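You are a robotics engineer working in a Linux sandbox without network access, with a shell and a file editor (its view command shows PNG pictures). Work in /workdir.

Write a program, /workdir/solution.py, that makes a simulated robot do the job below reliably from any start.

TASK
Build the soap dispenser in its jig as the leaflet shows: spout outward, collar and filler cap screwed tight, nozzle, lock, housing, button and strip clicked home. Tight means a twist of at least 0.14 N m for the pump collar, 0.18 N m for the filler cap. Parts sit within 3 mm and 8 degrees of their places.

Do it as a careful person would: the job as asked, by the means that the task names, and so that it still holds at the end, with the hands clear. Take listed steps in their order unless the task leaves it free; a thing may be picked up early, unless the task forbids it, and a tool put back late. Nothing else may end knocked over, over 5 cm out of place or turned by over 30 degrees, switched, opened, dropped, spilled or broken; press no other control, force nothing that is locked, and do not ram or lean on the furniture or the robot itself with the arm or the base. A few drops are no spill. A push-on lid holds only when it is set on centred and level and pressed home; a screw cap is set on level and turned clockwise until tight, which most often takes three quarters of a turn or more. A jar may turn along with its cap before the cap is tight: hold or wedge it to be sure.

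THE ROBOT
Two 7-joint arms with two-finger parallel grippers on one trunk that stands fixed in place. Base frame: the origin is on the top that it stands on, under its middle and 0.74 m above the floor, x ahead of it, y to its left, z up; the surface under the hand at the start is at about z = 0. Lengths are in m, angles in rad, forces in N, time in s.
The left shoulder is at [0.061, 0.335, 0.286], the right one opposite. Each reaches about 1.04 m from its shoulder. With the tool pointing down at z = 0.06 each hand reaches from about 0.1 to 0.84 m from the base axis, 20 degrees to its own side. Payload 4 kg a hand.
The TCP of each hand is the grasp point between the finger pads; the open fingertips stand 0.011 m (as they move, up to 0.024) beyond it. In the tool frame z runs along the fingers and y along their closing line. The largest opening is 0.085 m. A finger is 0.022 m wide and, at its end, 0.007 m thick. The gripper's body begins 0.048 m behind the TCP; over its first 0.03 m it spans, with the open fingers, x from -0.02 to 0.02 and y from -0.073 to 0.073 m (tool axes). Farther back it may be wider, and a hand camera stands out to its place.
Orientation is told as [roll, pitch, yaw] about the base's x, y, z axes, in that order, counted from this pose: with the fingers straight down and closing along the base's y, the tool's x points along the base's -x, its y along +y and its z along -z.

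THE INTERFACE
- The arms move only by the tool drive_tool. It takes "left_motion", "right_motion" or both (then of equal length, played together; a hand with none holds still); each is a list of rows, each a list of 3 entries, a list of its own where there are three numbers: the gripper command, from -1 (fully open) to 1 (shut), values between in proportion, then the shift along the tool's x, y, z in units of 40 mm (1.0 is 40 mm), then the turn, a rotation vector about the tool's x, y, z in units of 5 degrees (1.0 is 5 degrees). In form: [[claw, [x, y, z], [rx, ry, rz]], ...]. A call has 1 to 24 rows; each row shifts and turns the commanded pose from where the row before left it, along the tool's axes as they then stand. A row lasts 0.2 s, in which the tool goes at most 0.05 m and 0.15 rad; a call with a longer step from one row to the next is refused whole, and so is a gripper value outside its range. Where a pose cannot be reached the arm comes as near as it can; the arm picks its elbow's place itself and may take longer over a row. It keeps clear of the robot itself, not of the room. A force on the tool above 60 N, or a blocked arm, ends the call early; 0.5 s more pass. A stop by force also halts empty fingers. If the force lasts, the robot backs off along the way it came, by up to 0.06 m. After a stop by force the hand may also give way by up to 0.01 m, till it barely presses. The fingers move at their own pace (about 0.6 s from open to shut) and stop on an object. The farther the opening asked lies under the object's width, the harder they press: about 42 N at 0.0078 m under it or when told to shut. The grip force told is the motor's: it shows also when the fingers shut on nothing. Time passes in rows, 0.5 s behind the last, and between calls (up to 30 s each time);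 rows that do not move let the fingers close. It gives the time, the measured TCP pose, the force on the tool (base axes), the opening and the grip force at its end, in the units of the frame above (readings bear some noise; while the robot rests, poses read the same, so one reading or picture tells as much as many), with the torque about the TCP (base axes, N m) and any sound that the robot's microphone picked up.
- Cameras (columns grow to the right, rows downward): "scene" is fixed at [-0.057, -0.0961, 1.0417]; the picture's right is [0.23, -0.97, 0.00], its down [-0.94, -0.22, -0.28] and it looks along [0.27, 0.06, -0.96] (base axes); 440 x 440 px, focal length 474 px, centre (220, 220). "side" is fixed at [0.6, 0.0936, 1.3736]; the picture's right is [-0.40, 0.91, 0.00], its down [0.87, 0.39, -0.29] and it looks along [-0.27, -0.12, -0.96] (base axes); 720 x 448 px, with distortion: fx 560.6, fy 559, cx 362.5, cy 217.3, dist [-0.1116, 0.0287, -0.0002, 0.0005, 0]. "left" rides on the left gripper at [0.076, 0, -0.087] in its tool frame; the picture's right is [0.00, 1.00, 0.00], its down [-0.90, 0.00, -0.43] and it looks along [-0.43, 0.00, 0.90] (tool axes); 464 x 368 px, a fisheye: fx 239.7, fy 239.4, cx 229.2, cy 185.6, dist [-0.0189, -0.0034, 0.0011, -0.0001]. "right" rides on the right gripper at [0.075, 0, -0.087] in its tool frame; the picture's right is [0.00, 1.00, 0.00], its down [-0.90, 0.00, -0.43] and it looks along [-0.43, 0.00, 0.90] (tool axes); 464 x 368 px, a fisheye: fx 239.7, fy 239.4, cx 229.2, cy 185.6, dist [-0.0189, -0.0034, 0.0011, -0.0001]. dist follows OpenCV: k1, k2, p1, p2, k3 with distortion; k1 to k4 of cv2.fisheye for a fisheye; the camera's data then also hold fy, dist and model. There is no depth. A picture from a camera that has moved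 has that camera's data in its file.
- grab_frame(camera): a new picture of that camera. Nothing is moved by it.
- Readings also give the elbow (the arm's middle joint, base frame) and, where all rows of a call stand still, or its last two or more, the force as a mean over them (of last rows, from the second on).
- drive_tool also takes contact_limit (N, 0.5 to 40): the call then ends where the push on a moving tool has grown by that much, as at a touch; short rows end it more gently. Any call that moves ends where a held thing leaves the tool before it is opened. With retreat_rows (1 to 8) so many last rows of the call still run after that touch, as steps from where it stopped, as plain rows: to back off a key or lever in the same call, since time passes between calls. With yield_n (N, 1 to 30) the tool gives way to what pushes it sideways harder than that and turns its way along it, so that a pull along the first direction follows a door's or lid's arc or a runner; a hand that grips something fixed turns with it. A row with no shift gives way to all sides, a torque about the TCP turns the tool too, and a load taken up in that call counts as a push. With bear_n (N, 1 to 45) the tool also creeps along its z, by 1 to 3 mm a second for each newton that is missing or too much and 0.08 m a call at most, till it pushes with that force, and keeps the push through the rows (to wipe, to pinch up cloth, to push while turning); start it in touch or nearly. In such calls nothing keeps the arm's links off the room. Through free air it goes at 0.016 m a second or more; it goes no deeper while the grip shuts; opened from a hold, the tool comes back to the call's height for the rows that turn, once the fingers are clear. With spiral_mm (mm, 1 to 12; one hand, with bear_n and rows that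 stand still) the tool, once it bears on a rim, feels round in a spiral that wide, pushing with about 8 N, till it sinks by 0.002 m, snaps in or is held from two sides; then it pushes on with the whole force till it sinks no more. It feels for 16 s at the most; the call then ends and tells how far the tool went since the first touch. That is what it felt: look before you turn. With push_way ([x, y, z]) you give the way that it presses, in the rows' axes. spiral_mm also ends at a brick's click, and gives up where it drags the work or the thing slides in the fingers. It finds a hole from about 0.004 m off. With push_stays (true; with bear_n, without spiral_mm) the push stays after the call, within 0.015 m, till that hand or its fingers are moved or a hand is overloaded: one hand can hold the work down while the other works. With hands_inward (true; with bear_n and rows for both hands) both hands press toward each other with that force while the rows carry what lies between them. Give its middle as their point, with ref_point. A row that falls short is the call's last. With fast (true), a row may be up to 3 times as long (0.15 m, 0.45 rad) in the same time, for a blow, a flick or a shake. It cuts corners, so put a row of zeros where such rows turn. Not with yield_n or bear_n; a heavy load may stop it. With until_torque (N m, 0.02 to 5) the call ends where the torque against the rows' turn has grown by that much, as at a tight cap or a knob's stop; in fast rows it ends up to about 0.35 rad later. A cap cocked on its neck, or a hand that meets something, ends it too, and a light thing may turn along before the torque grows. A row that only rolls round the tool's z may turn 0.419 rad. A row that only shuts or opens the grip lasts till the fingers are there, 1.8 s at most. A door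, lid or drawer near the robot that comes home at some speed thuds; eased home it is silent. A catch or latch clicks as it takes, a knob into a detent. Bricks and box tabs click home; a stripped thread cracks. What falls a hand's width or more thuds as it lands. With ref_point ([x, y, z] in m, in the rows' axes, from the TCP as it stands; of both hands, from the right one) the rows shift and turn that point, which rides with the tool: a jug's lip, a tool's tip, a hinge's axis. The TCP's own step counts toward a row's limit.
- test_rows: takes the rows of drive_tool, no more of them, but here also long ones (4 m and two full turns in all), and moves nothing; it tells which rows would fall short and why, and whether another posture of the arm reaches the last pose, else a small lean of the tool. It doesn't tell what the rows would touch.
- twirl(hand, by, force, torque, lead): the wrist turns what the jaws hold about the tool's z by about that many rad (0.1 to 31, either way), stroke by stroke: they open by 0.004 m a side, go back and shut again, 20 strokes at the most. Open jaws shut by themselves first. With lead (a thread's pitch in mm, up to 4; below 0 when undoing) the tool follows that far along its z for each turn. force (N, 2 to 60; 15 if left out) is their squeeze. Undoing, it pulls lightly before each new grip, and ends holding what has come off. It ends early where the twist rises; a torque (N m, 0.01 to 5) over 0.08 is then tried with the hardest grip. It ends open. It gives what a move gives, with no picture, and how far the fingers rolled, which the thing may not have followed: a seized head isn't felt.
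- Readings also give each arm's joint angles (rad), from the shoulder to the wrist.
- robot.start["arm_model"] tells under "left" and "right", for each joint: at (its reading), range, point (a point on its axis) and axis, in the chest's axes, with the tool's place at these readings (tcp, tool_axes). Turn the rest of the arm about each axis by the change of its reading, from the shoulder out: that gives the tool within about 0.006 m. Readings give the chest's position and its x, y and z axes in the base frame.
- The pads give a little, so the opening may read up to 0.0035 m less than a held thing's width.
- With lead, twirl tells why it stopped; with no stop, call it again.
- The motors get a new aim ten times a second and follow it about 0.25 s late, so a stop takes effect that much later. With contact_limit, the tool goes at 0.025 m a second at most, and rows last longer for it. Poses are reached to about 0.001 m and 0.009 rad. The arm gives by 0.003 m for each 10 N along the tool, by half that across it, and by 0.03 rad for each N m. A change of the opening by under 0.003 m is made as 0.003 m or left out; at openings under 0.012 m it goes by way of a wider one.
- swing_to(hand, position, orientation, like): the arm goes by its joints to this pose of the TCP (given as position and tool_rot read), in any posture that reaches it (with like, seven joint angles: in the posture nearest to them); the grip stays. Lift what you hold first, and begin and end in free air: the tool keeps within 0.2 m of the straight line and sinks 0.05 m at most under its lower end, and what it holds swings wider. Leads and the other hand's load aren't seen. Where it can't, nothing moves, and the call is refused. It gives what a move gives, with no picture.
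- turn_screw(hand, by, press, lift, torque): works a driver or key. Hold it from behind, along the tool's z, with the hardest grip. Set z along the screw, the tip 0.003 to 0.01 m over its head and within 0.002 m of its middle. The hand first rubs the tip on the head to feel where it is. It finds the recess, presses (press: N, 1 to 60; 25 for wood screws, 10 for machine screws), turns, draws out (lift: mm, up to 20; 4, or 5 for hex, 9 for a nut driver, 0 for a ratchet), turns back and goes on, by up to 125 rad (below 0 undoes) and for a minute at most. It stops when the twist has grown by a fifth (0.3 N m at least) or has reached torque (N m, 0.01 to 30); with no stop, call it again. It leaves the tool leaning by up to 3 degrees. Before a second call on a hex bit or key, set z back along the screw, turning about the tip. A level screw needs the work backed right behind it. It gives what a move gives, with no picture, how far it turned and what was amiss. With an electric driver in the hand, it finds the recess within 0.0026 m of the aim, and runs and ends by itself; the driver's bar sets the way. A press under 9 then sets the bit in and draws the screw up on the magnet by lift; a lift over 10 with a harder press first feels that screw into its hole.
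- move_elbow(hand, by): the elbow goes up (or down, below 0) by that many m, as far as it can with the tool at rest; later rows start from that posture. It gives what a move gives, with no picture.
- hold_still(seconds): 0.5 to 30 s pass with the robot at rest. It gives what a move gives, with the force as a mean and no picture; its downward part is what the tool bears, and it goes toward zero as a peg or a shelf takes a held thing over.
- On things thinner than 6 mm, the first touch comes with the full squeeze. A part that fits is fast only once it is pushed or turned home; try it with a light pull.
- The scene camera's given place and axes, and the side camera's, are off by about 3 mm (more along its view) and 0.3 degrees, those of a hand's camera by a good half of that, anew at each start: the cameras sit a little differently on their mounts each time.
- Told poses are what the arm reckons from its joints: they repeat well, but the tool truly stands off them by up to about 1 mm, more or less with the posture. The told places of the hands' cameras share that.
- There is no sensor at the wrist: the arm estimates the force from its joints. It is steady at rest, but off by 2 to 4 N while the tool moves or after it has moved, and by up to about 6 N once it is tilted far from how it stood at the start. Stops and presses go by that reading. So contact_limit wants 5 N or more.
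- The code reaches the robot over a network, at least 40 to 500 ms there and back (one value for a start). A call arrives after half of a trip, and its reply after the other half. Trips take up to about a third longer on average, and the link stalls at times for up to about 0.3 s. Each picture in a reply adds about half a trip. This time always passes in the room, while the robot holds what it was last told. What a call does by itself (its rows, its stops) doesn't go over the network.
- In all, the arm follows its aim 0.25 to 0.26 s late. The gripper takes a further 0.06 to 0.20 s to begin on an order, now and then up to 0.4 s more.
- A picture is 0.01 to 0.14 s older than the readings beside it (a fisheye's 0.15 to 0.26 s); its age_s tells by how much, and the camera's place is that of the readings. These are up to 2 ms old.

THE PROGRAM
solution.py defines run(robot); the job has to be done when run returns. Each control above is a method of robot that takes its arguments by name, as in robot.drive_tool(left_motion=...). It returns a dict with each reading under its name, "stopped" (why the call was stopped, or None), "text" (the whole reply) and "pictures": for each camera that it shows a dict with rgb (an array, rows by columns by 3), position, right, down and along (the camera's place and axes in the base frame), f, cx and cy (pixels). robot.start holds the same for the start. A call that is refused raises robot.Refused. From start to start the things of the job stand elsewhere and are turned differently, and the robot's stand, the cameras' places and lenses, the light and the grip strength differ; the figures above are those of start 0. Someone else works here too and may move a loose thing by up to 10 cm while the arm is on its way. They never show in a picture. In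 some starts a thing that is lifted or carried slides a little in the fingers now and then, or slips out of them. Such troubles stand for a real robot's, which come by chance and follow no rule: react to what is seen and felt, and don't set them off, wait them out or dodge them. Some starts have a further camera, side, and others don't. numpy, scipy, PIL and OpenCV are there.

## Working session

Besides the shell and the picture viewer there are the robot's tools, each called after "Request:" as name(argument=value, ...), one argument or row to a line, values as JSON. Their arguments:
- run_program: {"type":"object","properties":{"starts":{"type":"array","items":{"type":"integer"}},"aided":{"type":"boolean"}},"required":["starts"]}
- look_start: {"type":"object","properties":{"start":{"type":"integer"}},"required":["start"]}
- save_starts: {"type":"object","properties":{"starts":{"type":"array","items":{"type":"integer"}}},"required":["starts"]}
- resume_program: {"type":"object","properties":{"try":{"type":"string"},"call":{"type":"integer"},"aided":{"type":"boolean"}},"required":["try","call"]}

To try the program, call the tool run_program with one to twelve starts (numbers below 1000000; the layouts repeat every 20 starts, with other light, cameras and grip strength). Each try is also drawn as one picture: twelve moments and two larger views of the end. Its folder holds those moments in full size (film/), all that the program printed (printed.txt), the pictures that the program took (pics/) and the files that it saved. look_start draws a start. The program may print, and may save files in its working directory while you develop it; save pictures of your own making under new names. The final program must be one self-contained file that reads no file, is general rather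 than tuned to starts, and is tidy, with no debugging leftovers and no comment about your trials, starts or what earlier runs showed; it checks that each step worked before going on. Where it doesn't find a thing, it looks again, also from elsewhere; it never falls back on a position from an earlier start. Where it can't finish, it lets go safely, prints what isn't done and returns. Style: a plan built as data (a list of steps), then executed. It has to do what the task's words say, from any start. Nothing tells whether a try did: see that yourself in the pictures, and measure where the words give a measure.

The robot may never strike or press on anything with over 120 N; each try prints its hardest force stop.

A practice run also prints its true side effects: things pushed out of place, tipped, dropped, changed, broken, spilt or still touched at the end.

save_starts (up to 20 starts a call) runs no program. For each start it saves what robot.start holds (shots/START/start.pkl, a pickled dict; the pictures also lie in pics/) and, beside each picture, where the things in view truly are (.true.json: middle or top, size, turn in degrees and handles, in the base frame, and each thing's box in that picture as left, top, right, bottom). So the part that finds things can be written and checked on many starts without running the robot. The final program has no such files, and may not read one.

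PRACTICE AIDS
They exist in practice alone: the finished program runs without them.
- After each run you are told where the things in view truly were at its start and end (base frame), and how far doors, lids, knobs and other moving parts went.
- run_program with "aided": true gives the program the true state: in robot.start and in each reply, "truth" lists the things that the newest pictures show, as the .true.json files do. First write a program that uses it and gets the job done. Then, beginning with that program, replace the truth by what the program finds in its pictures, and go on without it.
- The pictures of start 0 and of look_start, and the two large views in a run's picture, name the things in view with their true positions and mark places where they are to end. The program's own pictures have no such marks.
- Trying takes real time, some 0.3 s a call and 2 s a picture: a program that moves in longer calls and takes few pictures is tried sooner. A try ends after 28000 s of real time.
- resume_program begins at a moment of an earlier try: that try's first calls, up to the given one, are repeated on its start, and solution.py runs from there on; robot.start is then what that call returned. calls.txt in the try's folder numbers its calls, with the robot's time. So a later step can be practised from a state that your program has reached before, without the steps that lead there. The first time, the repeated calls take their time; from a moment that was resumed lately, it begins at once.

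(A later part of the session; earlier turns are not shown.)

View /tmp/m0.png

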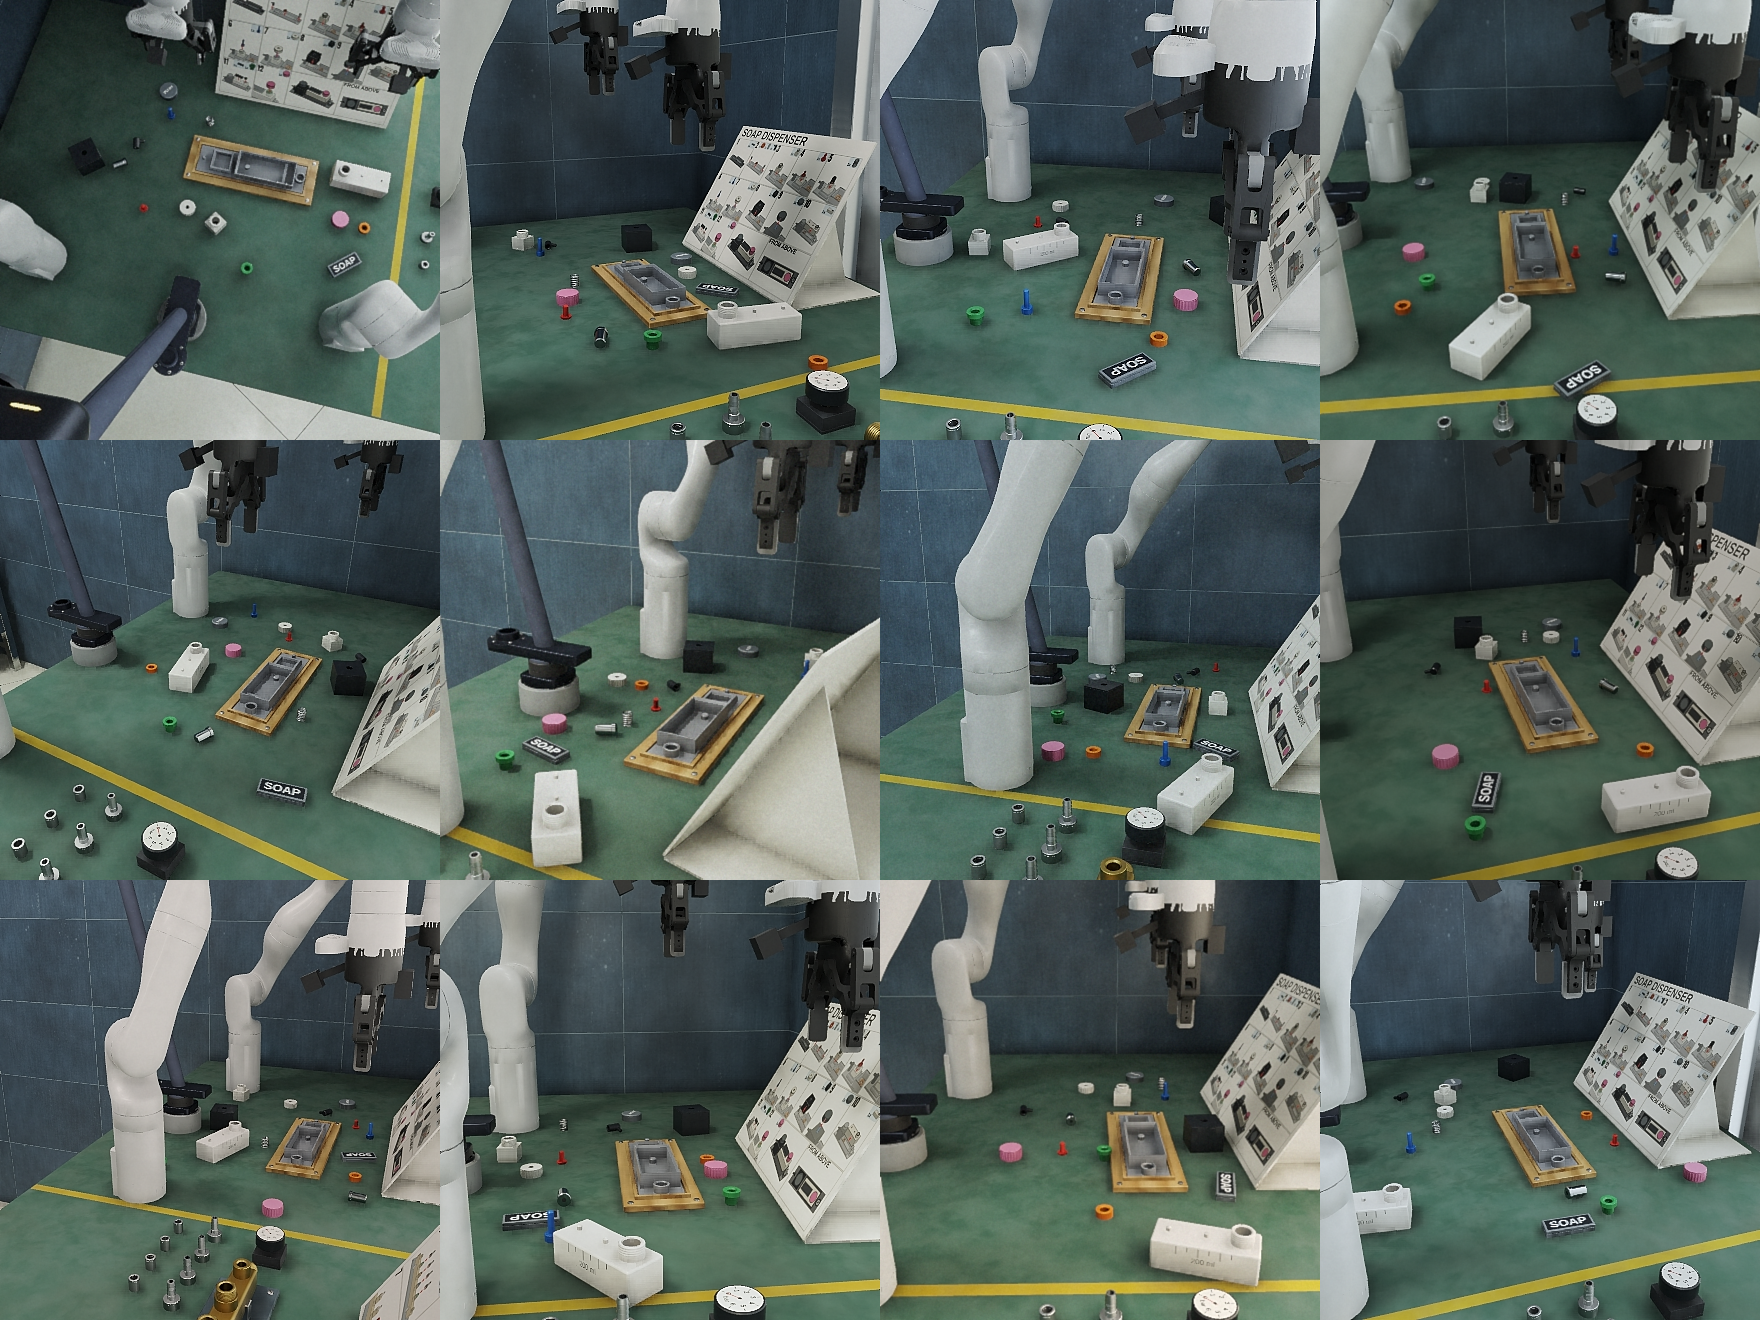

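View /tmp/s0.png

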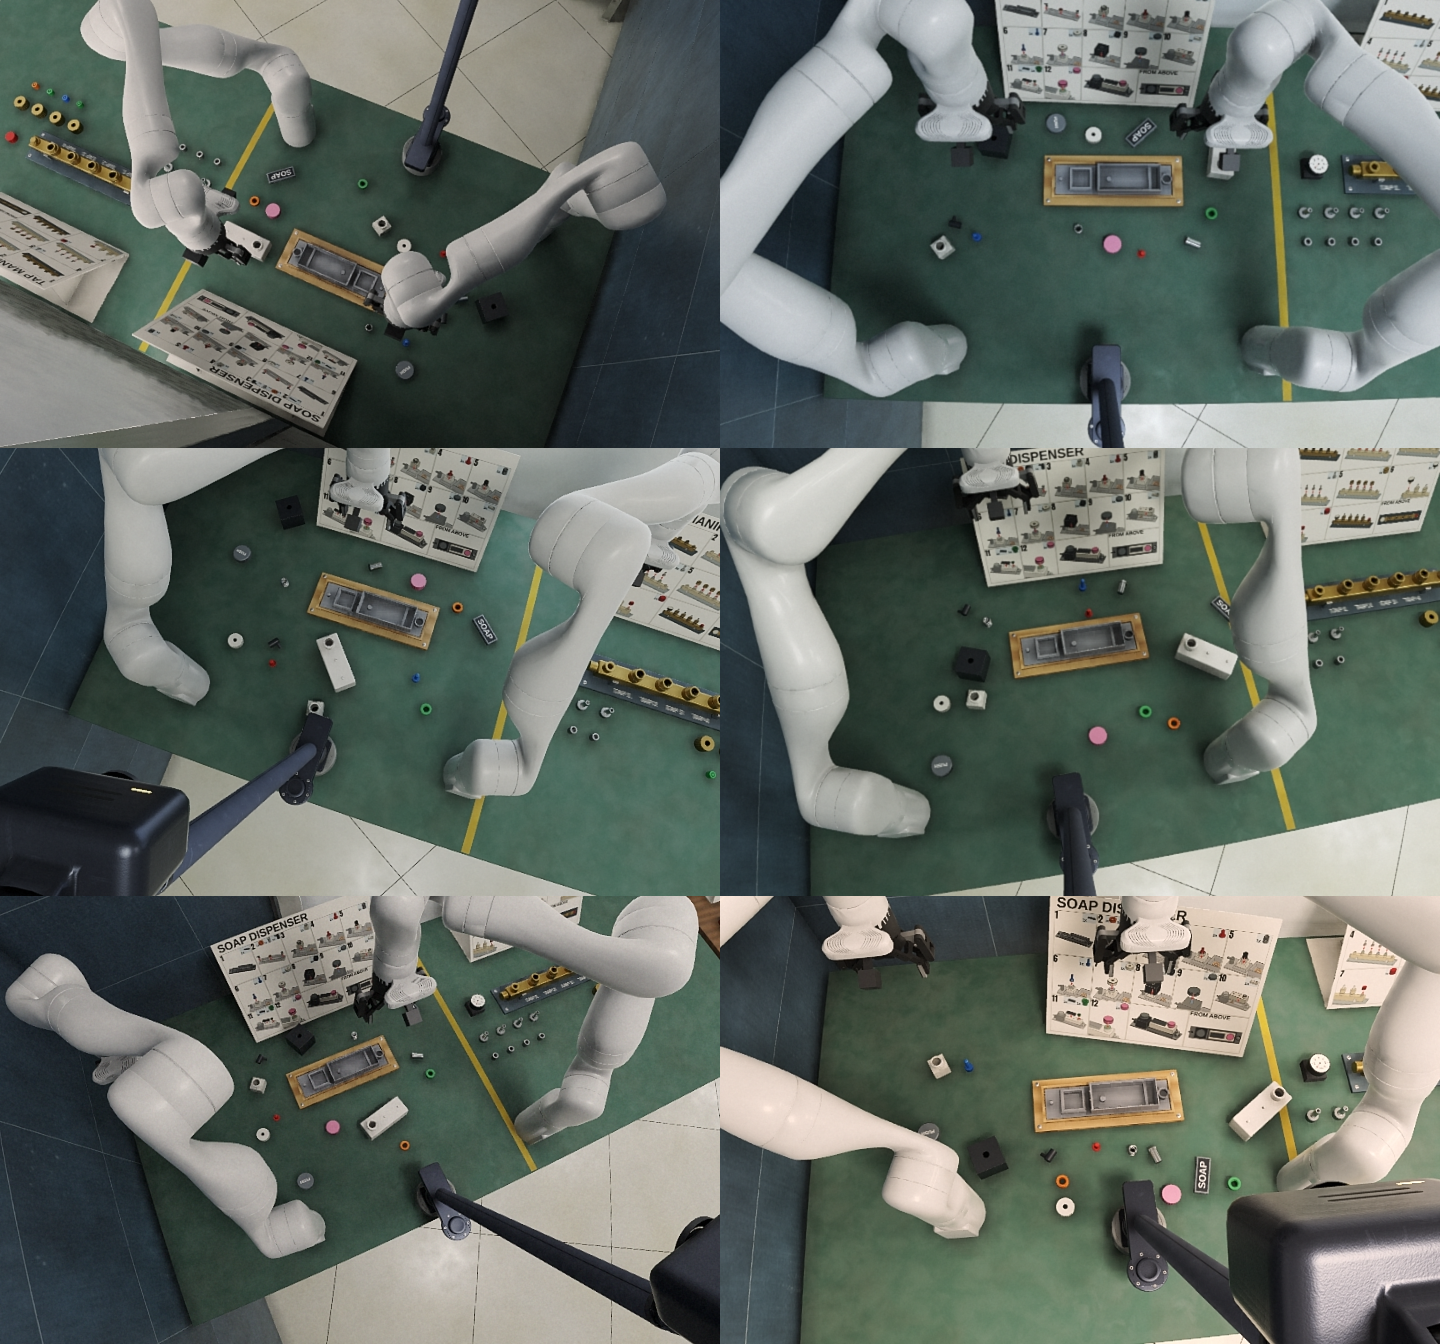

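```bash
cd /workdir; mkdir -p dev; cat > dev/truth.py <<'E'
import json,glob
def load(s):
    T={}
    for f in sorted(glob.glob(f'/workdir/shots/{s}/pics/*.true.json')):
        for t in json.load(open(f))['things']: T.setdefault(t['name'],t)
    return T
E
python3 - <<'E'
import sys; sys.path.insert(0,'dev')
from truth import load
Ts=[load(s) for s in range(20)]
names=sorted({k for T in Ts for k in T})
for n in names:
    print(n, [t for t in (T.get(n,{}).get('size') for T in Ts) if t][0], set(k for T in Ts for k in T.get(n,{})))
    print('   ',' '.join(f"{s}:({T[n]['centre'][0]:.2f},{T[n]['centre'][1]:.2f}|{T[n]['tilt']})" for s,T in enumerate(Ts) if n in T))
for s,T in enumerate(Ts):
    print(s, [(T[n]['centre'][2],T[n]['yaw'],T[n]['tilt'],T[n]['foot_top_z']) for n in ('soap nozzle','lock barrel') if n in T])
E
```

```text
back plate [0.25, 0.066, 0.027] {'name', 'centre', 'tilt', 'foot_top_z', 'yaw', 'box', 'size'}
    0:(0.37,-0.07|0) 1:(0.42,-0.02|0) 4:(0.42,0.08|0) 5:(0.27,0.03|0) 7:(0.42,0.03|0) 10:(0.42,0.03|0) 11:(0.42,-0.02|0) 12:(0.37,0.13|0) 13:(0.42,0.08|0) 14:(0.42,0.08|0) 15:(0.37,0.08|0) 17:(0.42,0.08|0) 18:(0.37,0.03|0)
blue piston [0.017, 0.017, 0.039] {'name', 'centre', 'tilt', 'foot_top_z', 'yaw', 'box', 'size'}
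    0:(0.46,0.15|0) 1:(0.29,0.27|0) 2:(0.24,-0.17|0) 3:(0.51,-0.10|0) 4:(0.23,0.38|0) 5:(0.36,0.31|0) 6:(0.29,-0.23|0) 7:(0.54,0.18|0) 8:(0.45,0.08|0) 9:(0.17,-0.19|0) 10:(0.49,0.28|0) 11:(0.18,0.02|0) 12:(0.46,0.16|0) 13:(0.51,0.17|0) 14:(0.32,0.17|0) 15:(0.46,0.18|0) 16:(0.19,0.03|0) 17:(0.48,0.33|0) 18:(0.46,0.20|0) 19:(0.33,-0.04|0)
check valve [0.017, 0.017, 0.021] {'name', 'centre', 'tilt', 'foot_top_z', 'yaw', 'box', 'size'}
    0:(0.22,0.15|0) 1:(0.26,-0.08|0) 2:(0.17,0.16|0) 3:(0.44,-0.11|0) 4:(0.36,0.30|0) 5:(0.17,0.06|0) 6:(0.35,0.30|0) 7:(0.34,0.09|0) 8:(0.41,0.13|0) 9:(0.17,0.10|0) 10:(0.28,0.01|0) 11:(0.55,-0.07|0) 12:(0.47,0.23|0) 13:(0.14,0.16|0) 14:(0.26,0.03|0) 15:(0.40,0.28|0) 16:(0.39,0.18|0) 17:(0.37,0.47|0) 18:(0.48,-0.00|0) 19:(0.28,0.28|0)
filler cap [0.036, 0.036, 0.018] {'name', 'centre', 'tilt', 'foot_top_z', 'yaw', 'box', 'size'}
    0:(0.29,-0.29|0) 1:(0.28,-0.02|0) 2:(0.47,-0.10|0) 3:(0.15,-0.08|0) 4:(0.28,0.17|0) 5:(0.06,-0.07|0) 6:(0.11,-0.25|0) 7:(0.24,-0.11|0) 8:(0.32,-0.32|0) 9:(0.41,0.01|0) 10:(0.19,0.00|0) 11:(0.63,-0.22|0) 12:(0.18,0.30|0) 13:(0.57,-0.19|0) 14:(0.53,-0.11|0) 15:(0.55,-0.26|0) 16:(0.55,-0.28|0) 17:(0.45,-0.26|0) 18:(0.17,-0.22|0) 19:(0.27,-0.28|0)
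filler sieve [0.025, 0.024, 0.021] {'name', 'centre', 'tilt', 'foot_top_z', 'yaw', 'box', 'size'}
    0:(0.14,-0.11|0) 1:(0.34,-0.23|0) 2:(0.17,-0.21|0) 3:(0.19,-0.18|0) 4:(0.31,-0.14|0) 5:(0.07,-0.20|0) 6:(0.07,-0.11|0) 7:(0.26,-0.27|0) 8:(0.05,-0.22|0) 9:(0.41,-0.11|0) 10:(0.35,-0.01|0) 11:(0.45,-0.27|0) 12:(0.34,-0.21|0) 13:(0.26,0.07|0) 14:(0.53,0.11|0) 15:(0.15,-0.13|0) 16:(0.29,-0.14|0) 17:(0.19,-0.09|0) 18:(0.48,0.10|0) 19:(0.22,-0.21|0)
front strip [0.072, 0.028, 0.011] {'name', 'centre', 'tilt', 'foot_top_z', 'yaw', 'box', 'size'}
    0:(0.19,-0.32|0) 1:(0.53,-0.08|0) 2:(0.40,-0.29|0) 3:(0.40,-0.42|0) 4:(0.54,-0.18|0) 5:(0.10,-0.14|0) 6:(0.36,-0.17|0) 7:(0.29,-0.20|0) 8:(0.43,-0.05|0) 9:(0.14,-0.14|0) 10:(0.53,-0.11|0) 11:(0.38,-0.29|0) 12:(0.12,-0.11|0) 13:(0.17,-0.05|0) 14:(0.29,-0.03|0) 15:(0.28,-0.10|0) 16:(0.43,-0.27|0) 17:(0.53,-0.05|0) 18:(0.48,-0.13|0) 19:(0.49,-0.24|0)
hose tail [0.024, 0.024, 0.04] {'name', 'centre', 'tilt', 'foot_top_z', 'yaw', 'box', 'size'}
    16:(0.35,-0.43|0)
leaflet [0.42, 0.193, 0.265] {'name', 'centre', 'tilt', 'foot_top_z', 'yaw', 'box', 'size'}
    0:(0.64,-0.15|0) 1:(0.69,0.01|0) 2:(0.64,-0.02|0) 3:(0.64,-0.10|0) 4:(0.70,0.06|0) 5:(0.48,-0.08|0) 6:(0.53,-0.06|0) 8:(0.59,0.01|0) 9:(0.58,-0.03|0) 10:(0.67,0.10|0) 11:(0.68,0.03|0) 12:(0.63,0.15|0) 13:(0.69,0.10|0) 15:(0.64,0.06|0) 18:(0.64,0.06|0) 19:(0.69,-0.02|0)
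lock barrel [0.02, 0.02, 0.032] {'name', 'centre', 'tilt', 'foot_top_z', 'yaw', 'box', 'size'}
    0:(0.31,0.23|86) 1:(0.28,-0.19|86) 2:(0.48,0.01|86) 3:(0.49,-0.19|86) 4:(0.37,-0.13|86) 5:(0.14,-0.05|86) 6:(0.27,0.18|86) 7:(0.55,0.03|86) 8:(0.45,-0.23|86) 9:(0.18,-0.07|86) 10:(0.29,0.15|86) 11:(0.42,-0.21|86) 12:(0.49,-0.15|86) 13:(0.35,0.02|86) 14:(0.43,0.29|86) 15:(0.19,-0.21|86) 16:(0.55,-0.02|86) 17:(0.52,-0.14|86) 18:(0.26,-0.07|86) 19:(0.52,-0.14|86)
pressure gauge [0.045, 0.045, 0.042] {'name', 'centre', 'tilt', 'foot_top_z', 'yaw', 'box', 'size'}
    2:(0.40,-0.46|0) 3:(0.40,-0.51|0) 6:(0.30,-0.46|0) 7:(0.45,-0.41|0) 8:(0.35,-0.46|0) 9:(0.35,-0.41|0) 14:(0.45,-0.36|0) 16:(0.45,-0.46|0) 17:(0.45,-0.36|0) 19:(0.45,-0.46|0)
pump body [0.034, 0.034, 0.04] {'name', 'centre', 'tilt', 'foot_top_z', 'yaw', 'box', 'size'}
    0:(0.22,-0.02|0) 1:(0.27,0.34|0) 2:(0.09,0.03|0) 3:(0.27,0.17|0) 4:(0.47,0.31|0) 5:(0.37,0.37|0) 6:(0.36,0.01|0) 7:(0.37,0.23|0) 8:(0.08,0.24|0) 9:(0.07,0.12|0) 10:(0.40,0.25|0) 11:(0.28,0.23|0) 12:(0.27,0.22|0) 13:(0.24,0.16|0) 14:(0.20,-0.04|0) 15:(0.48,0.06|0) 16:(0.48,0.35|0) 17:(0.51,0.12|0) 18:(0.31,0.29|0) 19:(0.51,0.03|0)
pump collar [0.034, 0.032, 0.014] {'name', 'centre', 'tilt', 'foot_top_z', 'yaw', 'box', 'size'}
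    0:(0.24,0.05|0) 1:(0.52,0.02|0) 2:(0.19,0.27|0) 3:(0.28,0.24|0) 4:(0.33,0.35|0) 5:(0.06,0.13|0) 6:(0.17,0.18|0) 7:(0.51,0.27|0) 8:(0.22,0.23|0) 9:(0.12,0.04|0) 10:(0.32,0.33|0) 11:(0.27,0.16|0) 12:(0.35,0.35|0) 13:(0.30,0.14|0) 14:(0.34,0.08|0) 15:(0.49,0.25|0) 16:(0.40,0.24|0) 17:(0.27,0.35|0) 18:(0.25,0.21|0) 19:(0.24,-0.00|0)
pump housing [0.058, 0.058, 0.048] {'name', 'centre', 'tilt', 'foot_top_z', 'yaw', 'box', 'size'}
    0:(0.30,0.30|0) 1:(0.50,0.24|0) 2:(0.55,0.26|0) 3:(0.35,0.16|0) 4:(0.55,0.15|0) 5:(0.16,0.27|0) 6:(0.14,-0.01|0) 7:(0.34,0.30|0) 8:(0.10,0.04|0) 9:(0.42,0.26|0) 10:(0.53,0.04|0) 11:(0.47,0.35|0) 12:(0.43,0.44|0) 13:(0.33,0.38|0) 14:(0.52,0.34|0) 15:(0.15,-0.01|0) 16:(0.53,0.26|0) 17:(0.29,0.21|0) 18:(0.49,0.34|0) 19:(0.43,0.34|0)
pump spring [0.017, 0.016, 0.021] {'name', 'centre', 'tilt', 'foot_top_z', 'yaw', 'box', 'size'}
    0:(0.46,0.05|0) 1:(0.31,0.06|0) 2:(0.37,0.21|0) 3:(0.45,0.12|0) 4:(0.50,0.01|0) 5:(0.15,-0.01|0) 6:(0.10,0.22|0) 7:(0.46,0.28|0) 8:(0.23,-0.05|0) 9:(0.16,0.30|0) 10:(0.49,0.35|0) 11:(0.24,0.08|0) 12:(0.27,0.08|0) 13:(0.34,-0.10|0) 14:(0.51,0.03|0) 15:(0.26,0.27|0) 16:(0.30,0.08|0) 17:(0.54,0.03|0) 18:(0.35,0.34|0) 19:(0.55,-0.08|0)
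push button [0.044, 0.044, 0.015] {'name', 'centre', 'tilt', 'foot_top_z', 'yaw', 'box', 'size'}
    0:(0.52,0.17|0) 1:(0.55,0.11|0) 2:(0.41,0.34|0) 3:(0.14,0.25|0) 4:(0.17,0.29|0) 5:(0.23,0.39|0) 6:(0.08,0.14|0) 7:(0.53,0.34|0) 8:(0.36,0.28|0) 9:(0.30,0.37|0) 10:(0.43,0.41|0) 11:(0.31,0.32|0) 12:(0.20,0.41|0) 13:(0.17,0.34|0) 14:(0.15,0.32|0) 15:(0.32,0.48|0) 16:(0.20,0.21|0) 17:(0.32,0.42|0) 18:(0.19,-0.01|0) 19:(0.51,0.32|0)
soap nozzle [0.026, 0.015, 0.025] {'name', 'centre', 'tilt', 'foot_top_z', 'yaw', 'box', 'size'}
    0:(0.37,0.20|90) 1:(0.32,0.32|90) 2:(0.21,0.17|90) 3:(0.50,0.18|90) 4:(0.54,0.28|90) 5:(0.16,0.16|90) 6:(0.29,0.26|90) 7:(0.25,0.19|90) 8:(0.32,0.20|90) 9:(0.26,0.28|90) 10:(0.20,0.20|90) 11:(0.18,0.28|90) 12:(0.30,0.36|90) 13:(0.39,0.27|90) 14:(0.55,0.45|90) 15:(0.32,0.29|90) 16:(0.51,0.09|90) 17:(0.60,0.38|90) 18:(0.40,0.23|90) 19:(0.27,0.17|90)
soap tank [0.125, 0.05, 0.056] {'name', 'centre', 'tilt', 'foot_top_z', 'yaw', 'box', 'size'}
    0:(0.39,-0.32|0) 1:(0.48,-0.26|0) 2:(0.21,0.02|0) 3:(0.29,-0.34|0) 4:(0.24,0.03|0) 5:(0.21,-0.27|0) 6:(0.35,-0.35|0) 7:(0.48,-0.29|0) 8:(0.15,-0.10|0) 9:(0.23,-0.28|0) 10:(0.46,-0.29|0) 11:(0.10,-0.19|0) 12:(0.13,0.05|0) 13:(0.54,-0.04|0) 14:(0.45,-0.20|0) 15:(0.45,-0.14|0) 16:(0.38,-0.36|0) 17:(0.32,-0.17|0) 18:(0.49,-0.28|0) 19:(0.52,-0.37|0)
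tank seal [0.024, 0.023, 0.01] {'name', 'centre', 'tilt', 'foot_top_z', 'yaw', 'box', 'size'}
    0:(0.29,-0.35|0) 1:(0.52,-0.36|0) 2:(0.44,-0.21|0) 3:(0.15,-0.24|0) 4:(0.15,0.01|0) 5:(0.11,0.13|0) 6:(0.17,-0.23|0) 7:(0.53,-0.16|0) 8:(0.44,-0.14|0) 9:(0.41,0.07|0) 10:(0.34,-0.18|0) 11:(0.55,0.06|0) 12:(0.17,0.17|0) 13:(0.30,0.02|0) 14:(0.28,-0.14|0) 15:(0.29,-0.16|0) 16:(0.33,-0.20|0) 17:(0.30,0.06|0) 18:(0.15,-0.07|0) 19:(0.41,0.19|0)
0 [(0.006, 105.0, 90, [-0.004, 0.017]), (0.009, 124.0, 86, [-0.002, 0.02])]
1 [(0.006, 168.0, 90, [-0.004, 0.017]), (0.009, -111.0, 86, [-0.002, 0.02])]
2 [(0.006, 52.0, 90, [-0.004, 0.017]), (0.009, -55.0, 86, [-0.002, 0.02])]
3 [(0.006, -120.0, 90, [-0.004, 0.017]), (0.009, 156.0, 86, [-0.002, 0.02])]
4 [(0.006, 45.0, 90, [-0.004, 0.017]), (0.009, -116.0, 86, [-0.002, 0.02])]
5 [(0.006, -128.0, 90, [-0.004, 0.017]), (0.009, -159.0, 86, [-0.002, 0.02])]
6 [(0.006, -19.0, 90, [-0.004, 0.017]), (0.009, -69.0, 86, [-0.002, 0.02])]
7 [(0.006, -22.0, 90, [-0.004, 0.017]), (0.009, -62.0, 86, [-0.002, 0.02])]
8 [(0.006, -32.0, 90, [-0.004, 0.017]), (0.009, 0.0, 86, [-0.002, 0.02])]
9 [(0.006, 117.0, 90, [-0.004, 0.017]), (0.009, 95.0, 86, [-0.002, 0.02])]
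10 [(0.006, -174.0, 90, [-0.004, 0.017]), (0.009, 95.0, 86, [-0.002, 0.02])]
11 [(0.006, -46.0, 90, [-0.004, 0.017]), (0.009, 8.0, 86, [-0.002, 0.02])]
12 [(0.006, -174.0, 90, [-0.004, 0.017]), (0.009, 35.0, 86, [-0.002, 0.02])]
13 [(0.006, -26.0, 90, [-0.004, 0.017]), (0.009, 80.0, 86, [-0.002, 0.02])]
14 [(0.006, 105.0, 90, [-0.004, 0.017]), (0.009, 71.0, 86, [-0.002, 0.02])]
15 [(0.006, -121.0, 90, [-0.004, 0.017]), (0.009, -140.0, 86, [-0.002, 0.02])]
16 [(0.006, -58.0, 90, [-0.004, 0.017]), (0.009, -112.0, 86, [-0.002, 0.02])]
17 [(0.006, -179.0, 90, [-0.004, 0.017]), (0.009, 39.0, 86, [-0.002, 0.02])]
18 [(0.006, -176.0, 90, [-0.004, 0.017]), (0.009, -112.0, 86, [-0.002, 0.02])]
19 [(0.006, -51.0, 90, [-0.004, 0.017]), (0.009, -135.0, 86, [-0.002, 0.02])]
```

```bash
cd /workdir; cat > dev/base.py <<'E'
import numpy as np, cv2, time
from scipy.spatial.transform import Rotation as Rot
R0 = np.diag([-1.0, 1.0, -1.0])
def rpy_to_R(rpy): return Rot.from_euler('xyz', rpy).as_matrix() @ R0
def R_to_rpy(R): return Rot.from_matrix(R @ R0).as_euler('xyz')
def Rd(roll=0, pitch=0, yaw=0): return rpy_to_R(np.radians([roll, pitch, yaw]))
class Bot:
    def __init__(s, robot):
        s.r = robot; s.last = robot.start; s.claw = {'left': -1, 'right': -1}
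    def pose(s, h): return np.array(s.last[h + '_position']), rpy_to_R(s.last[h + '_tool_rot'])
    def rows(s, h, p1, R1, step=0.04, astep=0.13):
        p, R = s.pose(h); p1 = np.array(p1, float)
        rv = Rot.from_matrix(R.T @ R1).as_rotvec()
        n = max(1, int(np.ceil(max(np.linalg.norm(p1 - p) / step, np.linalg.norm(rv) / astep))))
        out = []; d = (p1 - p) / n
        for i in range(n):
            Ri = R @ Rot.from_rotvec(rv * i / n).as_matrix()
            out.append([s.claw[h], list(Ri.T @ d / 0.04), list(np.degrees(rv / n) / 5)])
        return out
    def move(s, h, p1, R1, step=0.04, **kw):
        rows = s.rows(h, p1, R1, step)
        for i in range(0, len(rows), 24):
            s.last = s.r.drive_tool(**{h + '_motion': rows[i:i + 24]}, **kw)
            if s.last['stopped']: print('stopped', s.last['stopped']); break
        return s.last
    def grip(s, h, w):
        s.claw[h] = float(np.clip(1 - 2 * w / 0.085, -1, 1))
        s.last = s.r.drive_tool(**{h + '_motion': [[s.claw[h], [0, 0, 0], [0, 0, 0]]]})
        return s.last
    def snap(s, c):
        s.last = s.r.grab_frame(camera=c); return s.last['pictures'][c]
E
cat > dev/e1.py <<'E'
def run(robot):
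    b = Bot(robot)
    print(dir(robot))
    t=time.time()
    r = b.move('left', [0.35,0.3,0.3], Rd()); print(r['text'], list(r['pictures']), time.time()-t)
    R = Rd(0,-25,0)
    camoff = R @ np.array([0.076,0,-0.087]); al = R @ np.array([-0.43,0,0.9])
    n = np.array([-0.83,0,0.55])
    for z in (0.205,0.14,0.075):
        for y in ((-0.01,-0.08,-0.15,-0.22,-0.29) if z!=0.14 else (-0.29,-0.22,-0.15,-0.08,-0.01)):
            tgt = np.array([0.545+z*0.68, y, z])
            cam = tgt + n*0.145 + np.array([0.55,0,0.83])*0.02
            r = b.move('right', cam-camoff, R)
            print(np.round(cam-camoff,4), r['right_position'], r['right_tool_rot'], list(r['pictures']))
            b.snap('right')
    print(b.last['text'])
E
cat dev/base.py dev/e1.py > solution.py
```

```text
(no output)
```

Request:
run_program(
  starts=[0],
  aided=true,
)

```text
start 0: the program crashed; ended at 4 s after 3 calls; force stops 0; side effects: none; picture: runs/002_start0/film.png
truly, at the start (base frame, m): pump body middle [0.218, -0.02, 0.02], turned -31.0 degrees; check valve middle [0.219, 0.149, 0.011], turned -120.0 degrees; pump spring middle [0.464, 0.053, 0.011], turned -167.0 degrees; blue piston middle [0.46, 0.148, 0.02], turned 69.0 degrees; tank seal middle [0.286, -0.347, 0.005], turned -14.0 degrees; soap tank middle [0.394, -0.316, 0.028], turned 88.0 degrees; filler sieve middle [0.135, -0.109, 0.011], turned 161.0 degrees; pump collar middle [0.242, 0.051, 0.007], turned -132.0 degrees; soap nozzle middle [0.371, 0.204, 0.006], turned 105.0 degrees; lock barrel middle [0.311, 0.231, 0.009], turned 124.0 degrees; pump housing middle [0.303, 0.305, 0.024], turned -139.0 degrees; push button middle [0.521, 0.17, 0.008], turned -31.0 degrees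; filler cap middle [0.292, -0.29, 0.009], turned 78.0 degrees; front strip middle [0.194, -0.316, 0.006], turned -49.0 degrees; leaflet middle [0.641, -0.152, 0.133], turned -90.0 degrees; back plate middle [0.366, -0.07, 0.024], turned -90.0 degrees
truly, at the end (base frame, m): pump body middle [0.218, -0.02, 0.02], turned -31.0 degrees; check valve middle [0.219, 0.149, 0.011], turned -120.0 degrees; pump spring middle [0.464, 0.053, 0.011], turned -167.0 degrees; blue piston middle [0.46, 0.148, 0.02], turned 69.0 degrees; tank seal middle [0.286, -0.347, 0.005], turned -14.0 degrees; soap tank middle [0.394, -0.316, 0.028], turned 88.0 degrees; filler sieve middle [0.135, -0.109, 0.011], turned 161.0 degrees; pump collar middle [0.242, 0.051, 0.007], turned -132.0 degrees; soap nozzle middle [0.371, 0.204, 0.006], turned 105.0 degrees; lock barrel middle [0.311, 0.231, 0.009], turned 124.0 degrees; pump housing middle [0.303, 0.305, 0.024], turned -139.0 degrees; push button middle [0.521, 0.17, 0.008], turned -31.0 degrees; filler cap middle [0.292, -0.29, 0.009], turned 78.0 degrees; front strip middle [0.194, -0.316, 0.006], turned -49.0 degrees; leaflet middle [0.649, -0.146, 0.133], turned -91.0 degrees; back plate middle [0.366, -0.07, 0.024], turned -90.0 degrees
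['Refused', '__class__', '__delattr__', '__dict__', '__dir__', '__doc__', '__eq__', '__firstlineno__', '__format__', '__ge__', '__getattr__', '__getattribute__', '__getstate__', '__gt__', '__hash__', '__init__', '__init_subclass__', '__le__', '__lt__', '__module__', '__ne__', '__new__', '__reduce__', '__reduce_ex__', '__repr__', '__setattr__', '__sizeof__', '__static_attributes__', '__str__', '__subclasshook__', '__weakref__', '_answer', '_n', 'start']
t: 1.8
left_position: [0.3496, 0.2997, 0.3003]
left_tool_rot: [-0.004, -0.003, 0.002]
left_wrist_force: [1.4, -2.1, -0.3]
left_ft_torque: [0.22, 0.2, 0.05]
left_width: 0.0852
left_gripper_force: 0.1
left_joint angles: [-0.349, -0.01, -0.436, 1.894, -0.009, 1.255, 3.056]
left_elbow: [0.0511, 0.3331, 0.7069]
right_position: [0.4728, -0.2676, 0.3007]
right_tool_rot: [0.002, -0.002, 0.003]
right_wrist_force: [-0.5, 0.4, 0.2]
right_ft_torque: [-0.01, -0.08, 0.02]
right_width: 0.0852
right_gripper_force: 0.1
right_joint angles: [-0.654, 0.635, -1.401, 1.532, 0.627, 1.499, 2.388]
right_elbow: [0.2479, -0.487, 0.6281]
left joints allow a turn about the tool's z of: [0.0, -6.109]
chest position: [0.0001, 0.0001, 0.2857]
chest axes: [[1.0, 0.0, 0.0], [0.0, 1.0, 0.0], [0.0, 0.0, 1.0]] [] 0.9799954891204834
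[ 0.6807 -0.01    0.2546] [0.6806, -0.0102, 0.2544] [-0.003, -0.431, 0.002] []
Traceback (most recent call last):
  File "solution.py", line 44, in run
    r = b.move('right', cam-camoff, R)
  File "solution.py", line 21, in move
    rows = s.rows(h, p1, R1, step)
  File "solution.py", line 12, in rows
    p, R = s.pose(h); p1 = np.array(p1, float)
           ~~~~~~^^^
  File "solution.py", line 10, in pose
    def pose(s, h): return np.array(s.last[h + '_position']), rpy_to_R(s.last[h + '_tool_rot'])
                                    ~~~~~~^^^^^^^^^^^^^^^^^
KeyError: 'right_position'
```

```bash
cd /workdir; ls -R runs/002_start0; cat runs/002_start0/calls.txt | cut -c1-300
```

```text
runs/002_start0:
calls.txt
film
film.png
pics
printed.txt
solution.py

runs/002_start0/film:
00_0s.png
01_0s.png
02_0s.png
03_0s.png
04_0s.png
05_0s.png
06_4s.png
07_4s.png
08_4s.png
09_4s.png
10_4s.png
11_4s.png

runs/002_start0/pics:
000_left.json
000_left.png
000_right.json
000_right.png
000_scene.json
000_scene.png
000_side.json
000_side.png
003_right.json
003_right.png
1 1.8 s drive_tool
2 4.2 s drive_tool
3 4.3 s grab_frame
```

View /workdir/runs/002_start0/film.png

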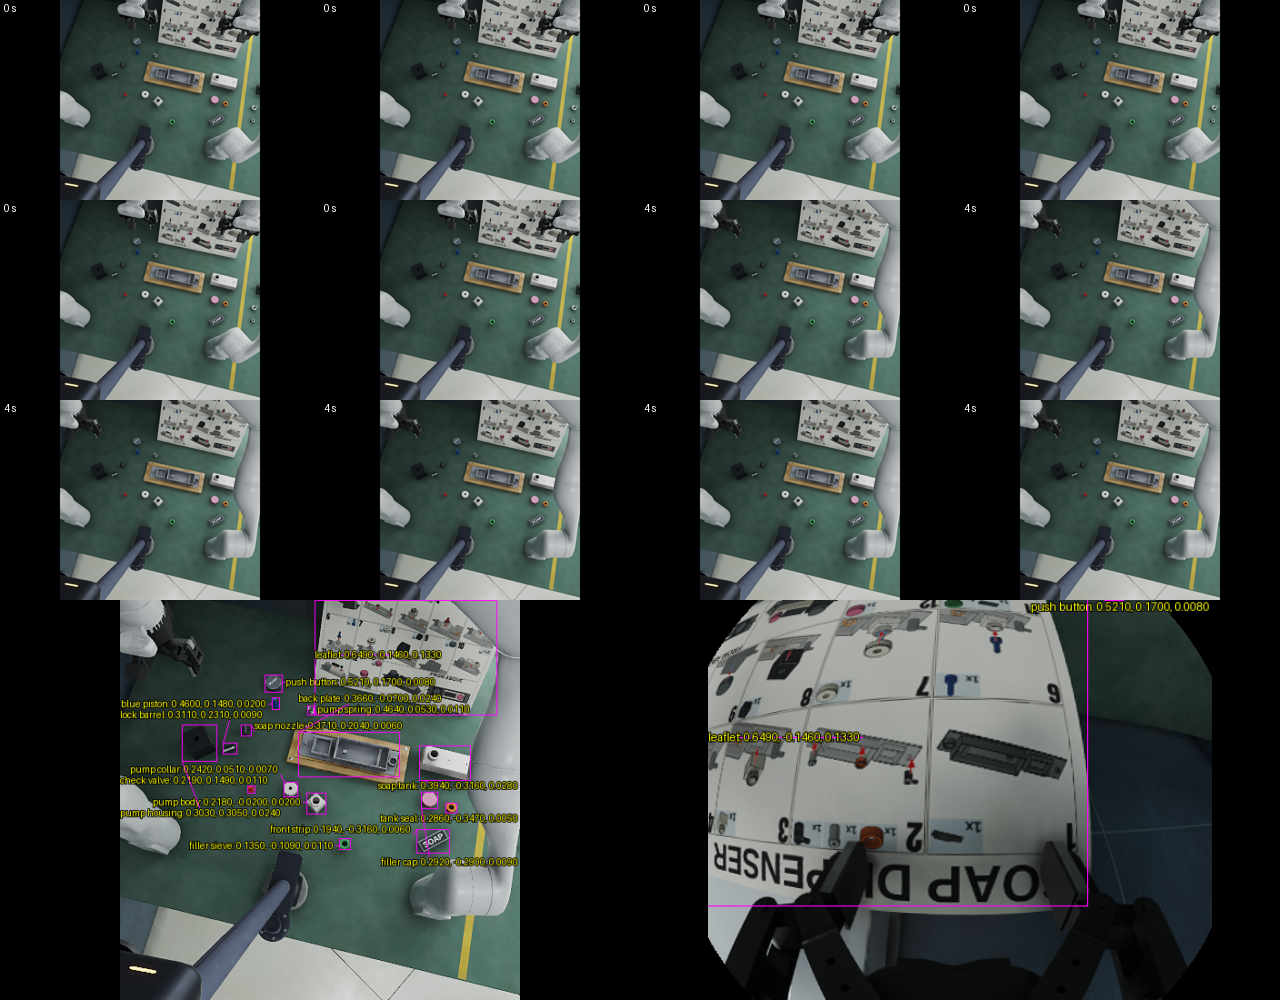

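```bash
cd /workdir; sed -i "s/s.last = s.r.grab_frame(camera=c); return s.last\['pictures'\]\[c\]/s.g = s.r.grab_frame(camera=c); return s.g['pictures'][c]/" dev/base.py
cat > dev/e1.py <<'E'
def run(robot):
    b = Bot(robot)
    r = b.move('left', [0.35,0.35,0.3], Rd(0,0,-40))
    R = Rd(0,-15,0)
    camoff = R @ np.array([0.076,0,-0.087]); al = R @ np.array([-0.43,0,0.9])
    n = np.array([-0.83,0,0.55]); u=np.array([0.55,0,0.83])
    for z in (0.205,0.14,0.075):
        for y in ((-0.01,-0.08,-0.15,-0.22,-0.29) if z!=0.14 else (-0.29,-0.22,-0.15,-0.08,-0.01)):
            tgt = np.array([0.545+z*0.68, y, z])
            cam = tgt + n*0.145 + u*0.03
            r = b.move('right', cam-camoff, R)
            print(np.round(cam-camoff,4), r['right_position'], r['right_tool_rot'], list(r['pictures']))
            b.snap('right')
    print(b.g['text'], b.g.keys())
E
cat dev/base.py dev/e1.py > solution.py
```

```text
(no output)
```

Request:
run_program(
  starts=[0],
  aided=true,
)

```text
start 0: the program ran to its end; ended at 24 s after 31 calls; force stops 0; side effects: pressed on wall right with the arm or base; picture: runs/003_start0/film.png
truly, at the start (base frame, m): pump body middle [0.218, -0.02, 0.02], turned -31.0 degrees; check valve middle [0.219, 0.149, 0.011], turned -120.0 degrees; pump spring middle [0.464, 0.053, 0.011], turned -167.0 degrees; blue piston middle [0.46, 0.148, 0.02], turned 69.0 degrees; tank seal middle [0.286, -0.347, 0.005], turned -14.0 degrees; soap tank middle [0.394, -0.316, 0.028], turned 88.0 degrees; filler sieve middle [0.135, -0.109, 0.011], turned 161.0 degrees; pump collar middle [0.242, 0.051, 0.007], turned -132.0 degrees; soap nozzle middle [0.371, 0.204, 0.006], turned 105.0 degrees; lock barrel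 middle [0.311, 0.231, 0.009], turned 124.0 degrees; pump housing middle [0.303, 0.305, 0.024], turned -139.0 degrees; push button middle [0.521, 0.17, 0.008], turned -31.0 degrees; filler cap middle [0.292, -0.29, 0.009], turned 78.0 degrees; front strip middle [0.194, -0.316, 0.006], turned -49.0 degrees; leaflet middle [0.641, -0.152, 0.133], turned -90.0 degrees; back plate middle [0.366, -0.07, 0.024], turned -90.0 degrees
truly, at the end (base frame, m): pump body middle [0.218, -0.02, 0.02], turned -31.0 degrees; check valve middle [0.219, 0.149, 0.011], turned -120.0 degrees; pump spring middle [0.464, 0.053, 0.011], turned -167.0 degrees; blue piston middle [0.46, 0.148, 0.02], turned 69.0 degrees; tank seal middle [0.286, -0.347, 0.005], turned -14.0 degrees; soap tank middle [0.394, -0.316, 0.028], turned 88.0 degrees; filler sieve middle [0.135, -0.109, 0.011], turned 161.0 degrees; pump collar middle [0.242, 0.051, 0.007], turned -132.0 degrees; soap nozzle middle [0.371, 0.204, 0.006], turned 105.0 degrees; lock barrel middle [0.311, 0.231, 0.009], turned 124.0 degrees; pump housing middle [0.303, 0.305, 0.024], turned -139.0 degrees; push button middle [0.521, 0.17, 0.008], turned -31.0 degrees; filler cap middle [0.292, -0.29, 0.009], turned 78.0 degrees; front strip middle [0.194, -0.316, 0.006], turned -49.0 degrees; leaflet middle [0.654, -0.153, 0.133], turned -90.0 degrees; pressure gauge middle [0.396, -0.51, 0.026], turned -90.0 degrees
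stopped stopped in row 7 (left hand): the arm was blocked (upper arm on something outside); the commanded pose is now the measured one
[ 0.6765 -0.01    0.2453] [0.677, -0.0118, 0.2445] [-0.005, -0.257, -0.005] []
[ 0.6765 -0.08    0.2453] [0.6763, -0.0794, 0.2463] [0.002, -0.272, 0.005] []
[ 0.6765 -0.15    0.2453] [0.6769, -0.1508, 0.2444] [0.007, -0.26, -0.003] []
[ 0.6765 -0.22    0.2453] [0.6761, -0.2196, 0.2458] [-0.003, -0.26, 0.004] []
[ 0.6765 -0.29    0.2453] [0.6769, -0.2899, 0.2456] [-0.003, -0.26, 0.004] []
[ 0.6323 -0.29    0.1803] [0.6332, -0.2902, 0.1806] [0.003, -0.264, -0.009] []
[ 0.6323 -0.22    0.1803] [0.6314, -0.2204, 0.1796] [-0.003, -0.264, 0.0] []
[ 0.6323 -0.15    0.1803] [0.6317, -0.1499, 0.1798] [-0.003, -0.253, 0.0] []
[ 0.6323 -0.08    0.1803] [0.6324, -0.0799, 0.1797] [0.0, -0.265, 0.002] []
[ 0.6323 -0.01    0.1803] [0.6323, -0.0098, 0.1823] [0.003, -0.267, 0.002] []
[ 0.5881 -0.01    0.1153] [0.587, -0.0094, 0.1148] [0.0, -0.257, 0.002] []
[ 0.5881 -0.08    0.1153] [0.5873, -0.0797, 0.1156] [0.005, -0.262, -0.005] []
[ 0.5881 -0.15    0.1153] [0.589, -0.15, 0.1151] [0.0, -0.263, 0.002] []
[ 0.5881 -0.22    0.1153] [0.5874, -0.2197, 0.1156] [0.002, -0.263, 0.002] []
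[ 0.5881 -0.29    0.1153] [0.5882, -0.2901, 0.1157] [0.002, -0.263, 0.002] []
taken dict_keys(['stopped', 'text', 'taken', 'truth', 'pictures'])
```

```bash
cd /workdir; cat > dev/cam.py <<'E'
import numpy as np, cv2, json
def loadpic(path):
    d=json.load(open(path[:-4]+'.json')); d['rgb']=cv2.imread(path)[:,:,::-1].copy()
    for k in ('position','right','down','along','dist'):
        if k in d: d[k]=np.array(d[k],float)
    return d
def project(c,P):
    P=np.asarray(P,float)-c['position']
    x,y,z=P@c['right'],P@c['down'],P@c['along']
    if c.get('model')=='fisheye':
        r=np.hypot(x,y)+1e-12; t=np.arctan2(r,z); k=c['dist']
        td=t*(1+k[0]*t**2+k[1]*t**4+k[2]*t**6+k[3]*t**8)
        u,v=x/r*td,y/r*td
    else:
        u,v=x/z,y/z
        if 'dist' in c:
            k1,k2,p1,p2,k3=c['dist']; r2=u*u+v*v; f=1+k1*r2+k2*r2**2+k3*r2**3
            u,v=u*f+2*p1*u*v+p2*(r2+2*u*u), v*f+p1*(r2+2*v*v)+2*p2*u*v
    return np.stack([c['cx']+c['f']*u,c['cy']+c.get('fy',c['f'])*v],-1)
def rect(c,o,ex,ey,w,h,res):
    X,Y=np.meshgrid((np.arange(w)-w/2+.5)*res,(np.arange(h)-h/2+.5)*res)
    P=np.asarray(o)+X[...,None]*np.asarray(ex)+Y[...,None]*np.asarray(ey)
    uv=project(c,P).astype(np.float32)
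    return cv2.remap(c['rgb'],uv[...,0],uv[...,1],cv2.INTER_CUBIC)
def save(path,rgb): cv2.imwrite(path,np.ascontiguousarray(rgb[:,:,::-1]))
def grid(ims,n):
    ims=list(ims); ims+=[ims[0]*0]*(-len(ims)%n)
    return np.vstack([np.hstack(ims[i:i+n]) for i in range(0,len(ims),n)])
E
python3 - <<'E'
import sys,glob; sys.path.insert(0,'dev')
from cam import *
fs=sorted(glob.glob('runs/003_start0/pics/*right.png'))[1:]
ims=[]
n = np.array([-0.83,0,0.55]); u=np.array([0.55,0,0.83])
tg=[np.array([0.557+z*0.68, y, z]) for z in (0.205,0.14,0.075) for y in ((-0.01,-0.08,-0.15,-0.22,-0.29) if z!=0.14 else (-0.29,-0.22,-0.15,-0.08,-0.01))]
for f,t in zip(fs,tg):
    c=loadpic(f); ims.append(rect(c,t,[0,-1,0],-u,800,600,0.00018))
ims=ims[:5]+ims[5:10][::-1]+ims[10:]
for r in range(3): save(f'/tmp/l{r}.png',grid(ims[r*5:r*5+5],2))
E
```

```text
(no output)
```

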